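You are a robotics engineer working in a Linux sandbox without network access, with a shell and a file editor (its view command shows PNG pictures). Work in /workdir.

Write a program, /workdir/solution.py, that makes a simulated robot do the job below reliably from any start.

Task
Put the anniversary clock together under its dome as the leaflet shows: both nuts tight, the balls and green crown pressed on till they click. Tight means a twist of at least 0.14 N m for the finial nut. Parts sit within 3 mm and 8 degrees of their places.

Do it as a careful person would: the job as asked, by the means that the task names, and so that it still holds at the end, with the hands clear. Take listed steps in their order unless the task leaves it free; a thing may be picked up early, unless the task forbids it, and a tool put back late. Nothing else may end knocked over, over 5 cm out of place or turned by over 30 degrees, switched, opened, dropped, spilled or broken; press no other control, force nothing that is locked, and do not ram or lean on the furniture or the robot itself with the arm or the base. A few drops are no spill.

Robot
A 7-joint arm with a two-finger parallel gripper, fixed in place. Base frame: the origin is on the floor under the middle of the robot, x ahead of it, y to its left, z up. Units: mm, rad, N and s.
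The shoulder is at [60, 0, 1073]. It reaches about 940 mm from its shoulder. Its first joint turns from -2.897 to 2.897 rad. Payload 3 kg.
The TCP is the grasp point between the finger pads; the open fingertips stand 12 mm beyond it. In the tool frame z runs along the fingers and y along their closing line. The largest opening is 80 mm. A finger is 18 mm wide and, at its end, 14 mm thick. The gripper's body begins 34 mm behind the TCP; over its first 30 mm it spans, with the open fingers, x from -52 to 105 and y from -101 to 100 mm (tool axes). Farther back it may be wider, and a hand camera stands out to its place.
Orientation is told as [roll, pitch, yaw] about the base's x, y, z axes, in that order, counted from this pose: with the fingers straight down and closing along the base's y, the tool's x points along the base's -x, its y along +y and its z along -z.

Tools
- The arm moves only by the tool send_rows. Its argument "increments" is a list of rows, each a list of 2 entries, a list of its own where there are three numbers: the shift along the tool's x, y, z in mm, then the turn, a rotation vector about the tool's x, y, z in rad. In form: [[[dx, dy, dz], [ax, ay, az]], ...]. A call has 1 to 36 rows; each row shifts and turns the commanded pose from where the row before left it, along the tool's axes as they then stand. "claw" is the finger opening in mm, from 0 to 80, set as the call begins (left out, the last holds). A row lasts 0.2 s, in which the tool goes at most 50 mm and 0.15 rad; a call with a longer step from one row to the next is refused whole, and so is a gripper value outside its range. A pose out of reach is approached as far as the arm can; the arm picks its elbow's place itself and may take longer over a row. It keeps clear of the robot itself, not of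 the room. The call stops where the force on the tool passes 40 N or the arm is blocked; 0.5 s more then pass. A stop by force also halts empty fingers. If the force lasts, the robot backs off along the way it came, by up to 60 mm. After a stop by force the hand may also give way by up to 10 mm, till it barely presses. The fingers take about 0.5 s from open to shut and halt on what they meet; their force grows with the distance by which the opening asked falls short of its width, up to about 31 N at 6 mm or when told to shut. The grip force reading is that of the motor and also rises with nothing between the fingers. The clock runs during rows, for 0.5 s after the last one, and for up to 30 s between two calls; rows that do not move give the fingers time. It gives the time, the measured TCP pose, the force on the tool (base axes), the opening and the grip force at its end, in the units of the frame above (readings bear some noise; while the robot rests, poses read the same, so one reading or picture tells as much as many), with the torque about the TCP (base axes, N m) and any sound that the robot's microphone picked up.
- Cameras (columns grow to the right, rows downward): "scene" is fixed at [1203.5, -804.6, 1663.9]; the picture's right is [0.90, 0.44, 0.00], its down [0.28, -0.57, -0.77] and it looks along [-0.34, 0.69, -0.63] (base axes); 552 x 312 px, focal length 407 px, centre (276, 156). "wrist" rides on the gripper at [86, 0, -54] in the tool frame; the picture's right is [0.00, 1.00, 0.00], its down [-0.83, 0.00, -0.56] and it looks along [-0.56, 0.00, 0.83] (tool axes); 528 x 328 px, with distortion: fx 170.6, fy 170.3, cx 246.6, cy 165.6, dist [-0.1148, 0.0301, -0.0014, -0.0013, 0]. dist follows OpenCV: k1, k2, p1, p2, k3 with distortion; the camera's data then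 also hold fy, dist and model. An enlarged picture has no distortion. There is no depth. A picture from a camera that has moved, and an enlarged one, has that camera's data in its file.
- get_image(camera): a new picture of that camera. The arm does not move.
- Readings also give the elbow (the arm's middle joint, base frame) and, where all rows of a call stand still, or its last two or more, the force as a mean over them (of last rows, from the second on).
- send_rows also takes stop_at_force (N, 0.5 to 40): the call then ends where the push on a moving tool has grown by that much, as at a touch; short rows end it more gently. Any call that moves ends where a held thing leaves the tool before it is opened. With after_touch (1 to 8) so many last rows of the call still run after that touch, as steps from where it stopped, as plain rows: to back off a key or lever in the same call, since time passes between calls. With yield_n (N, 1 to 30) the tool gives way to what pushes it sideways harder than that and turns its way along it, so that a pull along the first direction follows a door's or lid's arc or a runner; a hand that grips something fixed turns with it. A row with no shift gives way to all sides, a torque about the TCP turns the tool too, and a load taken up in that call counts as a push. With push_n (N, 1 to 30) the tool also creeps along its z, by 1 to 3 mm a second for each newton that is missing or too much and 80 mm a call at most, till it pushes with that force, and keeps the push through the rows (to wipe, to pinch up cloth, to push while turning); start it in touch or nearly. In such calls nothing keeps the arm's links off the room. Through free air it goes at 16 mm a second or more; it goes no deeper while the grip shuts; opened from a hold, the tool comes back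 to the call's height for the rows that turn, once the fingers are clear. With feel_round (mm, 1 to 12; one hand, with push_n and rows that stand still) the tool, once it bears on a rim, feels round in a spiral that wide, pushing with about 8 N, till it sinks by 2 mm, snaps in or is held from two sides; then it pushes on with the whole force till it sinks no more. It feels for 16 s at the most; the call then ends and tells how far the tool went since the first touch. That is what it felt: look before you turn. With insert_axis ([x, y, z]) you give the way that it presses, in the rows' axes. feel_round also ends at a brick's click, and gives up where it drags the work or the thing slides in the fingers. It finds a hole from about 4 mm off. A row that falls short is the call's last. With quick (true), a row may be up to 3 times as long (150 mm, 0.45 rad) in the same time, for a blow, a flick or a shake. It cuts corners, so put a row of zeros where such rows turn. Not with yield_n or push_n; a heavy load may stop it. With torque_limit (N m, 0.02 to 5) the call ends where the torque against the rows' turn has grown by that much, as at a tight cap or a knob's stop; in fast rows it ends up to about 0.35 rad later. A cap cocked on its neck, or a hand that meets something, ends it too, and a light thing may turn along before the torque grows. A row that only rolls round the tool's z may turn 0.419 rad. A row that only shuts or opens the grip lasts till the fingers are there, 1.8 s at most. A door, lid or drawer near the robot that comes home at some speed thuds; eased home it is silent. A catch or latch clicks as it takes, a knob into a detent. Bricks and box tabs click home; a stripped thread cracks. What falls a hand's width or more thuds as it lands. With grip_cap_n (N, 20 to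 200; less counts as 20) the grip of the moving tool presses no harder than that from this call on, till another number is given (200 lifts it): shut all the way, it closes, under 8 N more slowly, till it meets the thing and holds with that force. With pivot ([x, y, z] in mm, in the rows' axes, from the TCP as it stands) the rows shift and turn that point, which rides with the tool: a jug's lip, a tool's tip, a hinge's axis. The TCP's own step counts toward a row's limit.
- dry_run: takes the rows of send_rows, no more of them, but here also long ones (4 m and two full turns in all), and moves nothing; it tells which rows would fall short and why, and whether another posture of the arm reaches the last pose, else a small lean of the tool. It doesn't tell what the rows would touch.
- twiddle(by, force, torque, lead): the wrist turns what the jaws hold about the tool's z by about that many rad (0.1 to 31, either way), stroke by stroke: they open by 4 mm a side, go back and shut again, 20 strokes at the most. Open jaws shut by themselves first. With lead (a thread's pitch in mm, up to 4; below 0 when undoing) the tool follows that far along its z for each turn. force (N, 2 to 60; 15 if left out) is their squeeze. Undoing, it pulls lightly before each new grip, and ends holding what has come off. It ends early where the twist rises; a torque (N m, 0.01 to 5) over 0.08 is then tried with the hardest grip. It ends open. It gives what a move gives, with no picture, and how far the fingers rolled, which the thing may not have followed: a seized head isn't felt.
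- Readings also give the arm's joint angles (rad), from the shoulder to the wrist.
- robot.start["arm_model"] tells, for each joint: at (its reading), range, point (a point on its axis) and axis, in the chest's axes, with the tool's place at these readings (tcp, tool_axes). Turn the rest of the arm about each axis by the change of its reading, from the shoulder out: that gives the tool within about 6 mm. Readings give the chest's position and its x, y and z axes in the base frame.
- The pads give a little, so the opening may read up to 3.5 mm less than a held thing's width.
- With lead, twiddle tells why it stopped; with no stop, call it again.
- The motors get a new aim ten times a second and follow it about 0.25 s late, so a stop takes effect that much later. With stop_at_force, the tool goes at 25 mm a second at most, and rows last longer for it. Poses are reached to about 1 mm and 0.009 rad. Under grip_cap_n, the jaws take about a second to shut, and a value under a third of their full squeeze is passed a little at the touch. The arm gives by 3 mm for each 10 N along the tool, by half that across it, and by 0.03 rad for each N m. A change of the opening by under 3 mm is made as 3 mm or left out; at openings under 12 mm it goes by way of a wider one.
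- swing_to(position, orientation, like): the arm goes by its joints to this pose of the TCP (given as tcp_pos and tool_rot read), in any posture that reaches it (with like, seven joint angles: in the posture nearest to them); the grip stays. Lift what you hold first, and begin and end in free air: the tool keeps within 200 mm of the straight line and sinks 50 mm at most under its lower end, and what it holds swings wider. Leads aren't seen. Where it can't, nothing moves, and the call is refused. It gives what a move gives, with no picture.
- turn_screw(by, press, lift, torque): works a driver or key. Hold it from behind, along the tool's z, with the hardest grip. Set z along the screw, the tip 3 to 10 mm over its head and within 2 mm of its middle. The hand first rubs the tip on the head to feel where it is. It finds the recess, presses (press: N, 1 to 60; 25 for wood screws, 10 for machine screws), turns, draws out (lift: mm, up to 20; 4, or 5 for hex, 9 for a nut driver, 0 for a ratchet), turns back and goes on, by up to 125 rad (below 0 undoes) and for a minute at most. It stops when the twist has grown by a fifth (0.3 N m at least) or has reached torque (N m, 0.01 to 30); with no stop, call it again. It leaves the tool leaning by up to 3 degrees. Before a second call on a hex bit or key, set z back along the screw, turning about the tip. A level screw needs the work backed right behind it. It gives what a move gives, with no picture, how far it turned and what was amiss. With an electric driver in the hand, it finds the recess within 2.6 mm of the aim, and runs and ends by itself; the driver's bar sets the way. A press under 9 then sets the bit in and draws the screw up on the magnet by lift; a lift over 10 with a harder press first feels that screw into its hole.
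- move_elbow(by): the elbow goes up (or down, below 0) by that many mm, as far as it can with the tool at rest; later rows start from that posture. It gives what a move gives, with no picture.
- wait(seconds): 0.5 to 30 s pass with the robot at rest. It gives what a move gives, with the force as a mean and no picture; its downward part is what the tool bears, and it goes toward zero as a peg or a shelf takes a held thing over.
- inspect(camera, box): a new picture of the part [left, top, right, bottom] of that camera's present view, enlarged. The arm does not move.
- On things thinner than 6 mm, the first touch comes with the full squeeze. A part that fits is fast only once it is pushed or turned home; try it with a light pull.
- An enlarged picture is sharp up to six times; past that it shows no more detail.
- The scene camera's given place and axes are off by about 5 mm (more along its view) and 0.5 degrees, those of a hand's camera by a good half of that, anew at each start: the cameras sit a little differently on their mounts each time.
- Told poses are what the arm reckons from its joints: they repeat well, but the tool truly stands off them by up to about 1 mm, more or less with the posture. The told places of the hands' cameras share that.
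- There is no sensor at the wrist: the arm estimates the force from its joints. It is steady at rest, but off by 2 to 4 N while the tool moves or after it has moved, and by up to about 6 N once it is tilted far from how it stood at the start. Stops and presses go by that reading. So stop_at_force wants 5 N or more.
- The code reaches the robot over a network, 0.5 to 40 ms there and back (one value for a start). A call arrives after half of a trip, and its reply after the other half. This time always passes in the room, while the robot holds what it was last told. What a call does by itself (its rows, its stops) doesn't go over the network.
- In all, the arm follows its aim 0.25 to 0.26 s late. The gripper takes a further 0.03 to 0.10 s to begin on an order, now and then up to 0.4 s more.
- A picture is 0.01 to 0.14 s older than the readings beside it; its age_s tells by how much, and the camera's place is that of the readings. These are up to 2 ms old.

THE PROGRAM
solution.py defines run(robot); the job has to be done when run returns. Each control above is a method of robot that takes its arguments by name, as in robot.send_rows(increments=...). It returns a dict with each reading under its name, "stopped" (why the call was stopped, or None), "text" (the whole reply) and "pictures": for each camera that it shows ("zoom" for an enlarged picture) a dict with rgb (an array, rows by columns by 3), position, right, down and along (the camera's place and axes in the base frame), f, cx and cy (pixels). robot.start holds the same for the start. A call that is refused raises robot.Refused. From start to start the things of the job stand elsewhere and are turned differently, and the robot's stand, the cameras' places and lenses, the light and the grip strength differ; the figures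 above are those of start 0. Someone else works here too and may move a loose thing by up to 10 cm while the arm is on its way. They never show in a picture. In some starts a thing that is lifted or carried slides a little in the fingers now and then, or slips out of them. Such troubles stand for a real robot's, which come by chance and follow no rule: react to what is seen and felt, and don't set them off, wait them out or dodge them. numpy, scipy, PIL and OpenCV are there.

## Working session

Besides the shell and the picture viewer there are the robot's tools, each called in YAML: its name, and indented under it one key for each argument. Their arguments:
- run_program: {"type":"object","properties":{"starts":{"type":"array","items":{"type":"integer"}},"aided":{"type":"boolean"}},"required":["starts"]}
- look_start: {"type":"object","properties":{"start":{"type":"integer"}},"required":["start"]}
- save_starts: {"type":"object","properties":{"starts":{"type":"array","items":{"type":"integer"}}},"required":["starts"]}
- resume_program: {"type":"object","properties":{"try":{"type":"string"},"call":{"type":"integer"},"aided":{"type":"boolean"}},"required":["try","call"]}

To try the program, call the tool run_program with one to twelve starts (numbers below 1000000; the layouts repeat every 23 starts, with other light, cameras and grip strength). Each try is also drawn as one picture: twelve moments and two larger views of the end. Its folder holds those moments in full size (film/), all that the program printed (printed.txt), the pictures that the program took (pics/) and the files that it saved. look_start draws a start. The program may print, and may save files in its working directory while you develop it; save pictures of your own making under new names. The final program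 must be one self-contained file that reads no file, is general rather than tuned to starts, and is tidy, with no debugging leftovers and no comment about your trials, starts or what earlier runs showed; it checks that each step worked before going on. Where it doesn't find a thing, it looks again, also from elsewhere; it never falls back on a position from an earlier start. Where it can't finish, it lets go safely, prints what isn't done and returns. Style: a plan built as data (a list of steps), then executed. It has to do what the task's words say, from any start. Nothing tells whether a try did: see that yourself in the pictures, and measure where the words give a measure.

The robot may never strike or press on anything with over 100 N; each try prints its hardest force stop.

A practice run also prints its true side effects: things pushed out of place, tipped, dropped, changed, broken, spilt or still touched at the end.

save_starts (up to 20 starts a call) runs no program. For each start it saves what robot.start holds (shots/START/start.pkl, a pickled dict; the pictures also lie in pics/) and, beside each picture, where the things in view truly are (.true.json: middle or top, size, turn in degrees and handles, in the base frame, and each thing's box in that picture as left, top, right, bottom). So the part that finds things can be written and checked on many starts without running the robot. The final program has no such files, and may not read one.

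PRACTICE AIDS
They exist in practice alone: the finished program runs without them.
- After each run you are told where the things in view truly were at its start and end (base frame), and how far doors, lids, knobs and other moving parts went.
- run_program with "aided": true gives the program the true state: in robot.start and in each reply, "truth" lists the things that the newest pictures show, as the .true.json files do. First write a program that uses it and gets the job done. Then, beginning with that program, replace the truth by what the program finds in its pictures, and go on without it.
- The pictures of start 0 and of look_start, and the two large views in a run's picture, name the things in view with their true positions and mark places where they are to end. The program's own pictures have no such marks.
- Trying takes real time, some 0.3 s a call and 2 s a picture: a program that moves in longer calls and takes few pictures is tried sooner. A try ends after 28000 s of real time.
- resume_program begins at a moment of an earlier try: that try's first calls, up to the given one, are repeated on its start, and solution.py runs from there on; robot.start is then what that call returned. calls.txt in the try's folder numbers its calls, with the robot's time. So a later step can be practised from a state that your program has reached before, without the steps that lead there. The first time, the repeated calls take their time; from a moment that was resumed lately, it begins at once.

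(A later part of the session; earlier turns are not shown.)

```bash
cd /workdir && wc -l src/*.py && cat dev/build.sh && cat /tmp/ed.py && grep -n "def " src/i_eyes.py
```

```text
   309 src/a_geometry.py
    88 src/b_parts.py
   250 src/c_vision.py
   168 src/d_arm.py
    87 src/e_camera.py
   245 src/f_room.py
   301 src/g_planner.py
   216 src/h_chart.py
   263 src/i_eyes.py
   511 src/j_worker.py
    62 src/y_plan.py
  2500 total
#!/bin/bash
# build.sh [extra files]: concatenates src into solution.py
cd /workdir; cat src/[a-z]_*.py "$@" > solution.py; python3 -m py_compile solution.py
def rep(f,a,b):
    p='/workdir/src/'+f;s=open(p).read();assert s.count(a)==1,(f,s.count(a),a);open(p,'w').write(s.replace(a,b))
13:    def __init__(self, arm, camera, room, planner):
18:    def table_sector(self, view):
26:    def overlook(self, way, distance):
30:    def chart(self, first, last, distance):
39:    def charts(self, near=None):
47:    def survey(self):
73:    def find_again(self, thing):
91:    def look_among(self, thing, kinds):
100:    def tour(self, thing, count, distance=None, **options):
113:    def look_at(self, thing, border=12):
122:    def in_sight(self, thing):
127:    def neighbours(self, thing):
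132:    def locate(self, thing, views):
138:        def fitted(pose, sink, lean):
156:    def recognise(self, kinds, point, views):
168:    def measure(self, thing, viewpoints=0):
191:    def confirm(self, thing):
196:    def update(self, thing, views):
222:    def check_held(self):
242:    def height_over(self, part, highest=12.0):
257:    def hole_of(self, ball):
```

```bash
cd /workdir && cat src/i_eyes.py
```

```text
# ---------------------------------------------------------------------------
# Looking: over the whole table, and at single things from close by
# ---------------------------------------------------------------------------

AGREES, SURE = 0.25, 0.47
OVERVIEW_HEIGHT = 390.0
OVERVIEW_BOXES = [(left, top, left + 200, top + 124) for left in (47, 247) for top in (0, 120)]


class Eyes:
    def __init__(self, arm, camera, room, planner):
        self.arm, self.camera, self.room, self.planner = arm, camera, room, planner
        self.foot = np.array([*arm.joints.shoulder[:2], room.table])
        self.sector = self.table_sector(View(arm.robot.start["pictures"]["scene"]))

    def table_sector(self, view):
        """The first and last heading from the robot under which the table, the bluest thing there, lies in reach."""
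        headings = np.radians(np.arange(-150, 151, 2))
        pixels = view.project(self.foot + np.arange(350, 901, 25)[:, None] * np.array([[level(way)] for way in headings]))
        blue = sample(view.tones, pixels)[..., 1] < np.percentile(view.tones[..., 1], 8) + 0.13
        found = headings[(blue & view.shows(pixels)).mean(1) > 0.25]
        return (found.min(), found.max()) if len(found) > 15 else (headings.min(), headings.max())

    def overlook(self, way, distance):
        self.planner.travel(hand_at(self.foot + level(way) * distance + Z * OVERVIEW_HEIGHT, way, 0.3))
        self.camera.take()

    def chart(self, first, last, distance):
        """Picture the table from a row of high viewpoints between two headings."""
        ways = np.linspace(first, last, int(np.ceil((last - first) / 0.45)) + 1)
        views = []
        for way in ways if self.arm.angles[0] < ways.mean() else ways[::-1]:
            self.overlook(way, distance)
            views += [self.camera.take(box) for box in OVERVIEW_BOXES]
        return Chart(views, table_tones(views), self.room.table)

    def charts(self, near=None):
        """Charts from ever other viewpoints, the first round a given point, each with the score to ask for in it."""
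        if near is not None:
            way = heading(near - self.foot)
            yield self.chart(way - 0.25, way + 0.25, np.clip(gap(near, self.foot) - 30, 400, 640)), 1.0
        for inset, distance in ((0.2, 585), (0.05, 640), (0.35, 450)):
            yield self.chart(self.sector[0] + inset, self.sector[1] - inset, distance), 0.65

    def survey(self):
        """Learn how the camera sits, and find everything on the table."""
        arm, camera, room = self.arm, self.camera, self.room
        arm.follow([raised(arm.pose, max(room.table + OVERVIEW_HEIGHT - arm.pose[2, 3], 0))])
        self.overlook(np.mean(self.sector), 585)
        for opening in (24, 80):
            arm.grip(opening)
            camera.sight_fingers()
        camera.find_fingers()
        camera.calibrate()
        wanted = sum(SEARCH_ROUNDS, ())
        for chart, least in self.charts():
            room.bare_points = np.r_[room.bare_points, chart.bare_points()]
            search(chart, room, wanted, least)
            if not room.missing(wanted):
                break
        if room.missing(PARTS):
            raise Trouble("not found: " + ", ".join(kind.name for kind in room.missing(PARTS)))
        base = room.all(BASE)[0]
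        views = [self.look_at(base) for _ in self.tour(base, 3, 260)]
        base.pose = camera.calibrate(self.locate(base, views)[0], views)
        base.built, base.fast, base.doubt = True, True, 0.0
        for thing in room.standing(base):
            thing.pose = raised(thing.pose, base.pose[2, 3] - room.table)
        room.table = base.pose[2, 3]

    def find_again(self, thing):
        """Search for a lost thing, first where it last was."""
        room = self.room
        for chart, least in self.charts(thing.middle):
            if thing.members:
                clock = room.group(BASE)
                chart.cover(room.standing(*room.built()))
                score, found = max(candidates(chart, clock.kind, room) or [(0, None)], key=lambda entry: entry[0])
                if score > least:
                    twins = [found.pose @ quarter(k) for k in (0, 2)]
                    room.put(clock, min(twins, key=lambda pose: angle_between(pose[:3, 0], clock.pose[:3, 0])))
                    return
            else:
                search(chart, room, [lost.kind for lost in room.lost], least)
                if not room.missing([thing.kind]) or thing.kind in SMALL_PARTS and self.look_among(thing, SMALL_PARTS):
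                    return
        raise Trouble(f"the {thing.kind.name} can't be found")

    def look_among(self, thing, kinds):
        """Look closely at the parts that were only glimpsed, till one turns out to be the lost thing. Tells whether one did."""
        room = self.room
        glimpsed = [other for kind in kinds for other in room.loose(kind) if other.doubt >= GLIMPSED]
        for other in sorted(glimpsed, key=lambda other: gap(other.middle, thing.middle)):
            if room.missing([thing.kind]) and not self.confirm(other):
                room.lose(other)
        return not room.missing([thing.kind])

    def tour(self, thing, count, distance=None, **options):
        """Take the hand to some viewpoints on the thing, pausing at each."""
        viewpoints = self.planner.viewpoints(thing, distance or 150 + 1.2 * thing.kind.shape.radius, **options)
        for pose, angles in itertools.islice(viewpoints, count + 4):
            try:
                self.planner.travel(pose, angles)
            except NoWay:
                continue
            yield pose
            count -= 1
            if not count:
                return

    def look_at(self, thing, border=12):
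        """An enlarged picture of the thing from where the hand is."""
        view = self.camera.aimed_at(thing.corners, border)
        if self.room.held:
            self.room.held.pose = self.camera.tool_in(view) @ inverse(self.room.grasp.pose)
        view.screens += [(other.kind.shape, other.pose) for other in self.room.things
                         if other is not thing and other not in thing.members and other.kind is not DOME]
        return view

    def in_sight(self, thing):
        points = carry(thing.pose, thing.kind.shape.skin[::5])
        return self.camera.lens.shows(self.camera.pixels_from(self.arm.pose, points)).mean() > (
            0.2 if thing.kind is LEAFLET else 0.6)

    def neighbours(self, thing):
        """The loose things that the hand comes near when it takes this one."""
        return [other for other in self.room.standing(thing, *self.room.built())
                if distance_from(other, [thing.middle])[0] < (125 if other.kind.shape.high[2] > 40 else 45)]

    def locate(self, thing, views):
        """The pose near its present one in which a standing thing suits the pictures best, and how well each agrees.
        Beside the board or the rest, the platform may lean on it or lie flat."""
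        shape, spin = thing.looks, 1.0 * (thing.kind.turns < ROUND or thing.tilt > 0.1)
        level_pose = frame(thing.pose[:3, 3], Z * heading(thing.pose[:3, 0]))

        def fitted(pose, sink, lean):
            pose = best_match(shape, swung(pose, Z, thing.middle, 1.3 / shape.radius, 4 if spin else 0), views,
                              flat_grid(8, 0.5), 0.7 if len(views) > 1 else 0.4)
            slips = [own_slip(shape, pose, view) for view in views] if len(views) > 1 else None
            return refine(shape, pose, views, [3, 3, sink, lean, lean, spin * 3 / shape.radius], reaches=(0.8, 0.5, 0.3),
                          slips=slips, slacks=[0.6] * len(views) if slips else None)

        if thing.kind is PLATFORM and not thing.built and props_under(thing, self.room.things):
            pose, supports = fitted(fitted(thing.pose, 2.0, 0.05)[0], 2.0, 0.05)
            if Thing(PLATFORM, pose).corners[:, 2].min() > self.room.table - 3.5:
                return pose, supports
            return fitted(raised(level_pose, self.room.table - level_pose[2, 3]), 0.3, 0.0)
        if thing.fallen:
            return fitted(thing.pose, 1.0, 0.05)
        if any(member.kind is PENDULUM for member in thing.members):
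            return fitted(level_pose, 0.7, 0.01)
        return fitted(thing.pose, 0.7 if thing.built or thing.kind is BASE else 0.3, 0.0)

    def recognise(self, kinds, point, views):
        """The part of one of these kinds, lying in any way near a point, that suits the pictures best, and how well."""
        place, found = np.array([*point[:2], self.room.table]), []
        for kind in kinds:
            poses = [shifted(pose, place) for rest in kind.rests + kind.falls
                     for group in yaw_groups(kind, rest) for pose in group]
            props = props_under(Thing(kind, poses[0]), self.room.standing())
            thing = Thing(kind, identify(kind, poses, views, props)[1], doubt=1.0)
            thing.pose, supports = self.locate(thing, views)
            found.append((thing, np.mean(supports)))
        return max(found, key=lambda entry: entry[1])

    def measure(self, thing, viewpoints=0):
        """Measure a thing and its neighbours from some new viewpoints, or else from where the hand is.
        What seems to be gone gets a look of its own before it counts as lost."""
        watched = {other: [] for other in [thing] + self.neighbours(thing)}
        for _ in self.tour(thing, viewpoints) if viewpoints else [None]:
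            for other, views in watched.items():
                if other is thing or self.in_sight(other):
                    views.append(self.look_at(other))
        if not watched[thing]:
            if thing.doubt >= GLIMPSED:
                self.room.lose(thing)
            raise NoWay(f"there is no view of the {thing.kind.name}")
        gone = [other for other, views in watched.items() if views and not self.update(other, views)]
        doubted = [other for other in gone if other is not thing or not viewpoints]
        here, angles = self.arm.aim, self.arm.angles
        gone = [other for other in gone if other not in doubted or not self.confirm(other)]
        for other in gone:
            self.room.lose(other)
        if gone:
            raise Trouble(f"the {gone[0].kind.name} is not where it was")
        if doubted and not viewpoints:
            self.planner.travel(here, angles)

    def confirm(self, thing):
        """Give a thing a look of its own. Tells whether it shows."""
        views = [self.look_at(thing) for _ in self.tour(thing, 2)]
        return bool(views) and self.update(thing, views)

    def update(self, thing, views):
        """Note the pose that the pictures give; through the held dome, only a plain change.
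        Tells whether they show the thing there. Another part that it was taken for is noted instead."""
        views = [view for view in views if len(view.outline(thing.looks, thing.pose)[0]) > 25]
        if not views:
            return True
        pose, supports = self.locate(thing, views)
        alike, sure = (SMALL_PARTS, SURE) if thing.kind in SMALL_PARTS else ([thing.kind], SURE + 0.2 * thing.fallen)
        if (thing.kind in SMALL_PARTS or thing.kind.falls) and not thing.built and np.mean(supports) < sure:
            if len(views) == 1 and thing.doubt >= GLIMPSED:
                return False
            other, support = self.recognise(alike, thing.middle, views) if len(views) > 1 else (None, 0)
            if support > max(SURE, np.mean(supports) + 0.15):
                if any(overlap(other, known) for known in self.room.standing(thing)):
                    return False
                if other.kind is not thing.kind:
                    self.room.things.append(other)
                    return False
                pose, supports = other.pose, [support]
        if supports[-1] < (AGREES if np.mean(supports) > AGREES else SURE) and np.mean(supports) < 1.5 * AGREES:
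            return False
        if self.room.held not in self.room.all(DOME) or gap(pose[:3, 3], thing.pose[:3, 3]) > 5:
            self.room.put(thing, pose)
        thing.doubt = min(thing.doubt, 0.5 if len(views) > 1 else 1.5)
        return True

    def check_held(self):
        """Measure how the held part sits in the fingers: it may have slid down or swung about the closing line.
        The platform, held by its pins, may also have twisted."""
        thing = self.room.held
        thing.pose = self.arm.pose @ inverse(self.room.grasp.pose)
        view = self.look_at(thing, 20)
        shape, tool = thing.kind.shape, self.camera.tool_in(view)
        pads, closing = carry(tool, Z * 3.5), tool[:3, 1]
        slides = np.arange(-10, 14, 0.4)[:, None] * unit(closing * closing[2] - Z)
        swing, best = 0.05 * (thing.kind is not BALL), (AGREES, None)
        searches = [(closing, 4, swing / 10), (closing, 20, swing / 10)] if swing else [(closing, 0, 0.0)]
        for axis, count, twist in searches + [(tool[:3, 2], 12, swing)] * (thing.kind is PLATFORM):
            pose = best_match(shape, swung(thing.pose, axis, pads, min(1.2 / shape.radius, 0.06), count), [view], slides, 0.3)
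            pose, (support,) = refine(shape, pose, [view], [2, 0.2, 2, twist, swing, twist], tool[:3, :3], pads)
            best = max(best, (support, pose), key=lambda entry: entry[0])
            if support > (0.76 if thing.kind is PLATFORM else 0.62):
                break
        if best[1] is not None:
            thing.pose, self.room.grasp = best[1], Hold(inverse(best[1]) @ tool, self.room.grasp.width)

    def height_over(self, part, highest=12.0):
        """How far above its noted pose a built-in part shows. Raises where it doesn't show there at all."""
        shape, views = part.kind.shape, [self.look_at(part, 20)]
        shifts = grid(*[np.arange(-1, 1.1, 0.5)] * 2, np.arange(-3, highest + 0.1, 0.5))
        for again in range(3):
            if again:
                self.measure(self.room.group(PENDULUM if part.kind in (PENDULUM, BALL) else BASE), 2)
                views = [self.look_at(part, 20) for _ in self.tour(part, 1 + again)]
            pose = best_match(shape, [part.pose], views, shifts * (1 + again, 1 + again, 1), 0.3)
            height = pose[2, 3] - part.pose[2, 3]
            if edge_support(shape, pose, views)[0] > AGREES and (abs(height) < 1.6 or again):
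                return height
        self.room.lose(part)
        raise Trouble(f"the {part.kind.name} is not on the clock")

    def hole_of(self, ball):
        """The way that a ball's hole points; None where it shows from no side."""
        self.measure(ball, 2)
        views = [self.look_at(ball) for _ in self.tour(ball, 2)]
        views += [self.look_at(ball) for _ in self.tour(ball, 8, 200, pitches=(-0.2, -0.35), row=0.45)]
        hole, support = find_hole(ball.pose, views)
        return hole if support > 0.36 else None
```

```bash
cd /workdir && cat src/j_worker.py
```

```text
# ---------------------------------------------------------------------------
# Handling the parts
# ---------------------------------------------------------------------------

LIGHT_TOUCH, HARDEST_PUSH = 6.0, 32.0
SIDE_GIVE = 0.18
TUMBLES = ((np.radians(66), 0), (np.radians(50), 3))
DEAR = 3.2
STRAYED = 5.5
NUDGES = [(0, 0, 0), (0, 0, 0), 1.5 * X, -1.5 * X, 1.5 * Y, -1.5 * Y]
NUT_SEAT, NUT_ROLL, NUT_PITCH = 109.6, 12 * np.pi, 1.0
NUT_TIGHT, NUT_TWIST, FIRM_STROKE = 0.14, 0.2, 1.2
NUT_TURNING = holds(Z * 6.4, 19, (0,), (7,))


@dataclass
class Fitting:
    """How a kind of part goes on. places: in the carrier's frame. travel: the way down its pin or rod.
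    catch: how far short of its place it may be let go. finish: the skill that makes it fast.
    snug: whether its pin is worth feeling for. slides: how far it may be left to slide down a rod.
    further: how far past its place the hand goes on for a touch."""
    kind: Kind
    places: list
    travel: float
    catch: float
    finish: object
    snug: bool = True
    carrier: Kind = BASE
    slides: tuple = (0,)
    further: float = 1.0


class Worker:
    def __init__(self, robot):
        self.arm, self.room = Arm(robot), Room()
        self.camera = Camera(robot, self.arm)
        self.planner = Planner(self.arm, self.camera, self.room)
        self.eyes = Eyes(self.arm, self.camera, self.room, self.planner)
        self.clicks_before = 0

    # ----- taking and letting go -----

    def close_on(self, thing, hold, access):
        """Bring the fingers from the hover pose to a hold, and shut them."""
        arm, goal = self.arm, thing.pose @ hold.pose
        if arm.follow([backed(goal, 25)], 20):
            goal = arm.trimmed(goal, backed(goal, 25))
            arm.follow(between(arm.aim, backed(goal, 6), 4) + between(backed(goal, 6), goal, 1.5), stop_at_force=TOUCH)
        if np.linalg.norm(arm.pose[:3, 3] - goal[:3, 3]) < 3:
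            arm.grip(0)
            if max(hold.width - hold.play - 6, 1.5) < arm.opening < hold.width + 3:
                return
            arm.grip(access.opening)
        self.planner.failures.append(goal)
        arm.follow([backed(goal, access.hover)], 15)
        raise Trouble(f"the fingers did not get hold of the {thing.kind.name}")

    def approach(self, access):
        """Go to the hover pose of an access, with the fingers ready for it."""
        self.arm.grip(access.opening)
        self.planner.travel(backed(access.pose, access.hover), access.angles)

    def take(self, thing, move):
        arm, room = self.arm, self.room
        self.approach(move.take)
        self.eyes.measure(thing)
        self.close_on(thing, move.hold, move.take)
        aside = carry(inverse(arm.pose), (thing.pose @ move.hold.pose)[:3, 3])[1]
        width = move.hold.width - move.hold.play * (arm.opening < move.hold.width - 6)
        room.held, room.grasp = thing, Hold(inverse(thing.pose) @ arm.pose @ frame(Y * aside), width)
        thing.built = False
        arm.follow([raised(arm.aim, LIFT)], 12)
        self.check_grip()

    def has_slipped(self):
        """Whether the held thing has left the fingers; it is then noted as lost."""
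        thing = self.room.held
        thing.pose = self.arm.pose @ inverse(self.room.grasp.pose)
        if self.arm.opening < max(self.room.grasp.width - 8, 1.5):
            self.room.lose(thing)
        return self.room.held is None

    def check_grip(self):
        name = self.room.held.kind.name
        if self.has_slipped():
            raise Trouble(f"the {name} slipped out of the fingers")

    def lower(self, goal, travel, further):
        """Lower the held part, slowly where it may meet something. A stage at the height of the one before makes up
        for the arm's miss there; the dome, which no pin guides, is set down anew till it lands on its place.
        Tells how far above the goal the part came to rest."""
        arm, aim, last_height = self.arm, goal, None
        underside = inverse(self.room.grasp.pose)[:3, 3]
        stages = [(travel + 4, 8, TOUCH), (travel + 4, 2, TOUCH), (max(travel - 5, -further), 0.8, LIGHT_TOUCH)]
        stages += [(12, 5, TOUCH)] * ((travel > 25) + (travel > 100)) + [(-further, 1.5, TOUCH)] * (travel - 5 > -further)
        for height, stride, force in stages:
            if height == last_height:
                aim = arm.trimmed(aim, raised(goal, height), underside)
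            arm.follow([raised(aim, height)], stride, stop_at_force=force)
            last_height = height
            if arm.reply["stopped"]:
                break
        for _ in range(3 * (travel > 100)):
            miss = carry(goal, underside) - carry(arm.pose, underside)
            if miss[2] > -5 and 0.7 < gap(miss, (0, 0)) < 4:
                aim = shifted(aim, miss * (0.8, 0.8, 0))
                arm.follow([raised(aim, 6 - miss[2])], 2, stop_at_force=15)
                arm.follow([raised(aim, -further)], 1.5, stop_at_force=TOUCH)
        reached = arm.pose[2, 3]
        if reached - arm.aim[2, 3] > 1:
            arm.follow([raised(arm.aim, reached - arm.aim[2, 3])])
        self.check_grip()
        return reached - goal[2, 3]

    def insert(self, fitting, goal, travel):
        """Lower the held part onto its pin or rod, feeling for a snug one. Tells whether it went on."""
        arm, part = self.arm, self.room.held
        height = self.lower(goal, travel, fitting.further)
        if fitting.snug and (part.righted or part.kind is not BALL):
            for urge in (lambda: arm.follow([raised(arm.aim, -height - 1)], 0.8, stop_at_force=TOUCH), arm.feel):
                if height >= fitting.catch:
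                    urge()
                    self.check_grip()
                    height = arm.pose[2, 3] - goal[2, 3]
        return -fitting.further - 3 < height < fitting.catch and gap(arm.pose[:3, 3], goal[:3, 3]) < STRAYED

    def let_go(self, access):
        self.arm.grip(access.opening)
        self.room.held = None
        self.arm.follow([backed(self.arm.aim, access.hover)], 12)

    def put_down(self, move):
        """Stand the held thing on the table."""
        thing = self.room.held
        goal = move.seat.pose @ self.room.grasp.pose
        self.planner.travel(raised(goal, 40), move.put.angles)
        self.check_grip()
        if thing.kind.falls:
            self.eyes.check_held()
            goal = move.seat.pose @ self.room.grasp.pose
        self.lower(goal, 4, 2.0)
        self.let_go(move.put)
        thing.pose, thing.doubt = raised(move.seat.pose, -move.seat.slide), 3.0

    def ways_aside(self, thing):
        """The resting turns and holds with which to move a loose thing, the best first. A fallen one is stood up, or
        else brought nearer as it lies; another is taken by the very fingertips, if need be."""
        if thing.fallen:
            yield UPRIGHT, thing.kind.righting
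            yield frame(turn=Y * thing.tilt), thing.kind.righting
        else:
            rest = min(thing.kind.rests, key=lambda turn: abs(turn[2, 2] - thing.pose[2, 2]))
            yield rest, thing.kind.holds + pinches(thing)
            yield rest, pinches(thing, range(0, 360, 5), range(-50, 51, 5), (7.5, 10))

    def put_aside(self, thing):
        """Move a loose thing to a free spot from where it is easier to take. Tells whether there was a way."""
        for rest, choices in self.ways_aside(thing):
            move = self.planner.move(thing, self.planner.table_seats(thing, rest), choices)
            if move is not None:
                self.take(thing, move)
                self.put_down(move)
                return True
        return False

    def clear_round(self, part):
        """Move aside the nearest loose part that may keep the hand from this one."""
        others = [other for other in self.eyes.neighbours(part) if other.kind.holds]
        for other in sorted(others, key=lambda other: distance_from(other, [part.middle])[0] - 0.5 * other.kind.shape.high[2]):
            self.eyes.measure(other, 2)
            if self.put_aside(other):
                return

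    def empty_hand(self):
        """Put down whatever is in the hand; from just over the table, where the hand can't get lower."""
        thing = self.room.held
        if thing is not None and not self.has_slipped():
            for drop, rest in itertools.product((0, 5, 12, 25), thing.kind.rests + (LYING,) * bool(thing.kind.falls)):
                seats = [replace(seat, pose=raised(seat.pose, drop), slide=drop) for seat in self.planner.table_seats(thing, rest)]
                move = self.planner.move(thing, seats, [self.room.grasp])
                if move is not None:
                    return self.put_down(move)
            raise NoWay(f"there is no place to put the {thing.kind.name} down")

    def regain(self):
        """After a trouble: free the hand, and find what is lost."""
        room = self.room
        self.empty_hand()
        while room.lost:
            thing = room.lost[0]
            self.arm.grip(80)
            surplus = [kind for kind in SMALL_PARTS if len(room.all(kind)) > kind.count]
            if thing.members or not self.eyes.look_among(thing, surplus):
                self.eyes.find_again(thing)
            room.lost.pop(0)

    # ----- building parts in -----

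    def free_seats(self, fitting):
        carrier = self.room.all(fitting.carrier)[0]
        taken = [thing.pose[:3, 3] for thing in self.room.all(fitting.kind) if thing.built]
        poses = [carrier.pose @ place for place in fitting.places]
        return [Seat(raised(pose, slide), fitting.travel - slide, slide / 40, slide) for pose in poses
                for slide in fitting.slides if all(gap(pose[:3, 3], point) > 12 for point in taken)]

    def best_move(self, part, seats):
        """The best move of a part to a seat. One that is the same at both ends is noted with the better end up."""
        poses = [part.pose]
        if part.kind.either_way_up and part.tilt > 1:
            poses.append(part.pose @ frame(2 * part.kind.shape.middle, Y * np.pi))
        best, best_pose = None, part.pose
        for part.pose in poses:
            move = self.planner.move(part, seats, part.kind.holds)
            if move is not None and (best is None or move.cost < best.cost):
                best, best_pose = move, part.pose
        part.pose = best_pose
        return best

    def measured(self, kind):
        """The base or the pendulum with all that is fixed to it, newly measured."""
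        group = self.room.group(kind)
        self.eyes.measure(group, 2)
        return group

    def fetch(self, kind, seats):
        """Take a part of this kind in a hold that suits one of the seats."""
        parts = self.room.loose(kind)
        moves = [self.best_move(part, seats) if len(parts) > 1 else None for part in parts]
        part = parts[np.argmin([move.cost if move else np.inf for move in moves])]
        self.eyes.measure(part, 2)
        for _ in range(2):
            if part.fallen and self.put_aside(part):
                self.eyes.measure(part, 2)
        move = self.best_move(part, seats)
        if (move is None or move.cost - move.seat.cost > DEAR) and self.put_aside(part):
            self.eyes.measure(part, 2)
            move = self.best_move(part, seats)
        if move is None:
            self.clear_round(part)
            raise NoWay(f"there was no way to bring the {kind.name} to its place")
        self.take(part, move)
        self.eyes.check_held()
        return part, self.planner.move(part, seats, [self.room.grasp]) or move

    def bring(self, fitting):
        """Fetch a part and leave it on its pin or rod."""
        arm, room = self.arm, self.room
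        carrier = self.measured(fitting.carrier)
        if fitting.kind is BALL:
            carrier = self.offer_pin(fitting, carrier)
        part, move = self.fetch(fitting.kind, self.free_seats(fitting))
        seat, place = move.seat, inverse(carrier.pose) @ move.seat.pose
        self.planner.travel(raised(seat.pose @ room.grasp.pose, seat.travel + 35), move.put.angles)
        self.clicks_before = arm.clicks
        for nudge in NUDGES[:2 if part.kind is BALL else None]:
            self.check_grip()
            self.eyes.check_held()
            self.eyes.measure(carrier)
            goal = shifted(carrier.pose @ place @ room.grasp.pose, nudge)
            if self.insert(fitting, goal, seat.travel):
                self.let_go(move.put)
                part.pose, part.built, part.doubt = raised(carrier.pose @ place, -seat.slide), True, 0.0
                return part
            arm.follow([raised(goal, seat.travel + 35)], 8)
        if part.kind is BALL:
            self.right_ball(part)
        else:
            self.planner.failures.append(goal)
        raise Trouble(f"the {part.kind.name} did not go on")

    def assemble(self, fitting):
        waiting = [part for part in self.room.all(fitting.kind) if part.built and not part.fast]
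        part = waiting[0] if waiting else self.bring(fitting)
        fitting.finish(self, part)
        part.fast = True

    def see_seated(self, part):
        """Check by eye that a part has gone all the way down."""
        height = self.eyes.height_over(part)
        if height > 2.5:
            self.ease_down(part, height)
            raise Trouble(f"the {part.kind.name} stood too high")

    def ease_down(self, part, height):
        """Take hold of a part that hangs on its pin or rod, and feel it further down."""
        seated, part.pose = part.pose, raised(part.pose, height)
        try:
            found = self.planner.reach(part, part.kind.holds)
            if found is not None:
                hold, access = found
                self.approach(access)
                self.close_on(part, hold, access)
                self.arm.feel()
                self.let_go(access)
        finally:
            part.pose = seated

    def press_home(self, part):
        """Push straight down on a part with the shut fingertips, giving way to side forces, till it clicks."""
        arm = self.arm
        height = self.eyes.height_over(part)
        if arm.clicks > self.clicks_before:
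            return
        top = Z * (part.kind.shape.high[2] + max(height, 1.5) + 3)
        found = self.planner.reach(part, holds(top, 0, (0,), (12,)) + holds(top, 0, (0,), (12,), cost=0.3, asides=(-4, 4))
                                   + holds(top, 0, (-6, 6), (12,), cost=3))
        if found is None:
            raise NoWay(f"there is no way to press on the {part.kind.name}")
        goal = part.pose @ found[0].pose
        self.approach(found[1])
        arm.follow([raised(goal, 10)], 15)
        arm.follow([arm.trimmed(goal, raised(goal, 10))], 4, rest=2, stop_at_force=TOUCH)
        idle = arm.force
        for _ in range(30):
            push = arm.force - idle
            if arm.clicks > self.clicks_before or push[2] > HARDEST_PUSH or arm.reply["stopped"]:
                break
            arm.follow([shifted(arm.aim, [*(SIDE_GIVE * push[:2]), -1.0])], rest=2)
        arm.follow([raised(goal, 4), backed(goal, found[1].hover)], 10)
        if arm.clicks == self.clicks_before:
            raise Trouble(f"the {part.kind.name} did not click")

    def clear_sweep(self, nut):
        """Move aside the loose parts that the hand would sweep over as it turns a nut."""
        for other in self.room.standing(*self.room.built()):
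            obstacle = Obstacles([other], self.room.table)
            if other.kind.holds and min(obstacle.clearance(hand_shape(30), nut.pose @ hold.pose) for hold in NUT_TURNING) < 8:
                self.eyes.measure(other, 2)
                self.put_aside(other)

    def grasp_nut(self, nut):
        """Shut the fingers on a nut from above, with the wrist free to roll on. Tells the access that was used."""
        postures = self.planner.postures([nut.pose @ hold.pose for hold in NUT_TURNING])[0]
        found = self.planner.reach(nut, [hold for hold, angles in zip(NUT_TURNING, postures)
                                         if angles[6] < self.arm.joints.high[6] - FIRM_STROKE - 0.1])
        if found is None:
            raise NoWay("there is no way to turn the nut")
        hold, access = found
        self.approach(access)
        self.eyes.measure(self.room.group(BASE))
        self.close_on(nut, hold, access)
        return access

    def twiddle_home(self):
        """Turn the held nut till the twist rises, after all its turns or twice running."""
        rolled, rose = 0.0, False
        while rolled < NUT_ROLL + 6 and self.arm.opening > 10:
            reply = self.arm.call("twiddle", by=25 if rolled < 10 else 31, force=15, torque=NUT_TWIST, lead=NUT_PITCH)
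            roll, rose_before, rose = abs(reply["fingers rolled"]), rose, "torque" in str(reply["stopped"])
            rolled += max(roll, 3)
            if rose and (rolled > NUT_ROLL - 4 or rose_before):
                return

    def wrench(self, access):
        """Turn the held nut on with the hardest grip, and let go. Tells the twist that it withstood, where it stood
        so firm as to force the fingers off its flats; else zero."""
        arm = self.arm
        openings, twists = [arm.opening], [arm.twist] * 2
        while len(openings) <= 12 and arm.follow([arm.aim @ frame(turn=Z * FIRM_STROKE / 12)], rest=1):
            openings.append(arm.opening)
            twists.append(arm.twist)
        arm.grip(access.opening)
        idle = []
        for _ in range(4):
            arm.follow([], rest=1)
            idle.append(arm.twist)
        self.let_go(access)
        forced = max(openings[np.argmin(openings):]) - min(openings) > 0.55
        return forced * (np.convolve(twists, (0.5, 0.5), "valid").max() - np.mean(idle))

    def screw_down(self, nut):
        """Run a nut down its rod from above, and draw it tight."""
        self.clear_sweep(nut)
        self.measured(BASE)
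        nut.pose = raised(nut.pose, self.eyes.height_over(nut, 8))
        access = self.grasp_nut(nut)
        self.twiddle_home()
        self.let_go(access)
        nut.pose = raised(nut.pose, self.room.table + NUT_SEAT - nut.pose[2, 3])
        self.measured(BASE)
        if self.eyes.height_over(nut) > 2.5:
            raise Trouble("the nut did not run down")
        for _ in range(4):
            twist = self.wrench(self.grasp_nut(nut))
            if twist > NUT_TIGHT + 0.03:
                print(f"the nut withstood {twist:.2f} N m")
                return
        raise Trouble("the nut is not tight")

    # ----- a ball that does not lie on its flat -----

    def tumble(self, ball, hole):
        """Take a ball and put it down again, turned so as to bring its hole as far down as one hold allows."""
        centre, height = BALL_SHAPE.solids[0].at, Z * BALL_SHAPE.solids[0].radius
        ball.pose = frame((*ball.middle[:2], self.room.table) + height, Z * heading(hole)) @ inverse(centre)
        seats = [Seat(frame(spot + height, Z * yaw) @ frame(turn=Y * min(angle_between(hole, -Z), most)) @ inverse(centre), cost=cost)
                 for most, cost in TUMBLES for spot in self.planner.free_spots(ball) for yaw in np.radians(range(0, 360, 45))]
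        move = self.planner.move(ball, seats, holds(Z * 8.3, 19, range(-39, 40, 3), (8,), (0, 180)))
        if move is None:
            return self.put_aside(ball)
        self.take(ball, move)
        self.put_down(move)
        ball.pose = frame([*ball.middle[:2], self.room.table])

    def right_ball(self, ball):
        """Put the held ball down in the open, and turn it over till its hole shows from no side.
        One that seemed right before and still did not go on is first tipped, so as to bring its hole to light."""
        self.empty_hand()
        if ball.righted:
            ball.righted = False
            self.eyes.measure(ball, 2)
            self.tumble(ball, X)
        for _ in range(6):
            hole = self.eyes.hole_of(ball)
            if hole is None:
                ball.righted = True
                return
            self.tumble(ball, hole)

    # ----- the pendulum's turn -----

    def pendulum_yaw(self):
        base, pendulum = self.room.all(BASE)[0], self.room.all(PENDULUM)[0]
        return heading((inverse(base.pose) @ pendulum.pose)[:3, 0])

    def turn_pendulum(self, pendulum, angle):
        """Turn the pendulum on its pin by its head, with the hand's width passing between the rods."""
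        arm, room, planner = self.arm, self.room, self.planner
        head = room.all(PENDULUM)[0]
        choices = holds(Z * 48, 14.7, (0, -12, 12), (6,), np.degrees(np.array([0, np.pi]) - self.pendulum_yaw() - angle / 2))
        ways = [[turned(head.pose @ hold.pose, Z * share * angle, head.pose[:3, 3]) for share in np.linspace(0, 1, 7)]
                for hold in choices]
        others = planner.obstacles(*pendulum.members)
        for hold, way, cost in zip(choices, ways, planner.postures(np.array(ways))[1].max(1)):
            hold.cost = cost + 10 * max(3 - min(others.clearance(hand_shape(28), pose) for pose in way), 0)
        found = planner.reach(head, [hold for hold in choices if hold.cost < 20])
        if found is None:
            raise NoWay("there is no way to turn the pendulum")
        hold, access = found
        self.approach(access)
        self.eyes.measure(pendulum)
        self.close_on(head, hold, access)
        start = arm.aim
        arm.follow([turned(start, Z * share * angle, head.pose[:3, 3]) for share in np.linspace(0, 1, 16)[1:]], 25, rest=2)
        room.put(pendulum, turned(pendulum.pose, Z * turn_between(start, arm.aim)[2]))
        self.let_go(access)
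        return self.measured(PENDULUM)

    def offer_pin(self, fitting, pendulum):
        """Turn the pendulum till a bare pin stands where the hand gets at it between the rods."""
        def offered(angle):
            seats = [turned(seat.pose, Z * angle, pendulum.pose[:3, 3]) for seat in self.free_seats(fitting)]
            return any(self.planner.reach(Thing(BALL, pose), BALL.holds) for pose in seats)

        for _ in range(3):
            if offered(0):
                break
            askew = (self.pendulum_yaw() + np.pi / 4) % (np.pi / 2) - np.pi / 4
            pendulum = self.turn_pendulum(pendulum, (np.pi / 2 if offered(np.pi / 2) else -np.pi / 2) - askew)
        return pendulum

    def square_pendulum(self):
        """Leave the pendulum's arms along and across the line of the rods."""
        self.measured(BASE)
        pendulum = self.measured(PENDULUM)
        for _ in range(3):
            askew = (self.pendulum_yaw() + np.pi / 4) % (np.pi / 2) - np.pi / 4
            if abs(askew) < np.radians(3):
                return
            pendulum = self.turn_pendulum(pendulum, -askew)
        raise Trouble("the pendulum stands askew")

    # ----- before and after -----

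    def survey(self):
        self.eyes.survey()

    def make_room(self, fittings):
        """Move aside the parts that the growing clock would shut in."""
        room, clock = self.room, []
        for index, fitting in enumerate(fittings):
            gone = [thing for earlier in fittings[:index] for thing in room.loose(earlier.kind)]
            for part in room.loose(fitting.kind):
                if clock and distance_from(room.all(BASE)[0], [part.middle])[0] < 130:
                    present, room.things = room.things, room.standing(*gone) + clock
                    shut_in = self.planner.reach(part, part.kind.holds, LIFT) is None
                    room.things = present
                    if shut_in:
                        self.eyes.measure(part, 2)
                        self.put_aside(part)
            clock += [Thing(fitting.kind, room.all(BASE)[0].pose @ place) for place in fitting.places]

    def look_over(self, kinds):
        """Check through the dome that these parts still stand in their places."""
        for part in [part for kind in kinds for part in self.room.all(kind)]:
            if not part.built or self.eyes.height_over(part) > 2.5:
                raise Trouble(f"the {part.kind.name} is out of its place")

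    def stand_clear(self):
        self.arm.grip(80)
        self.eyes.overlook(self.arm.angles[0], 450)

    def give_up(self):
        """Let go of what is in the hand as safely as can be, and draw back."""
        try:
            self.empty_hand()
            self.stand_clear()
        except Trouble as trouble:
            print(f"could not stand clear: {trouble}")
```

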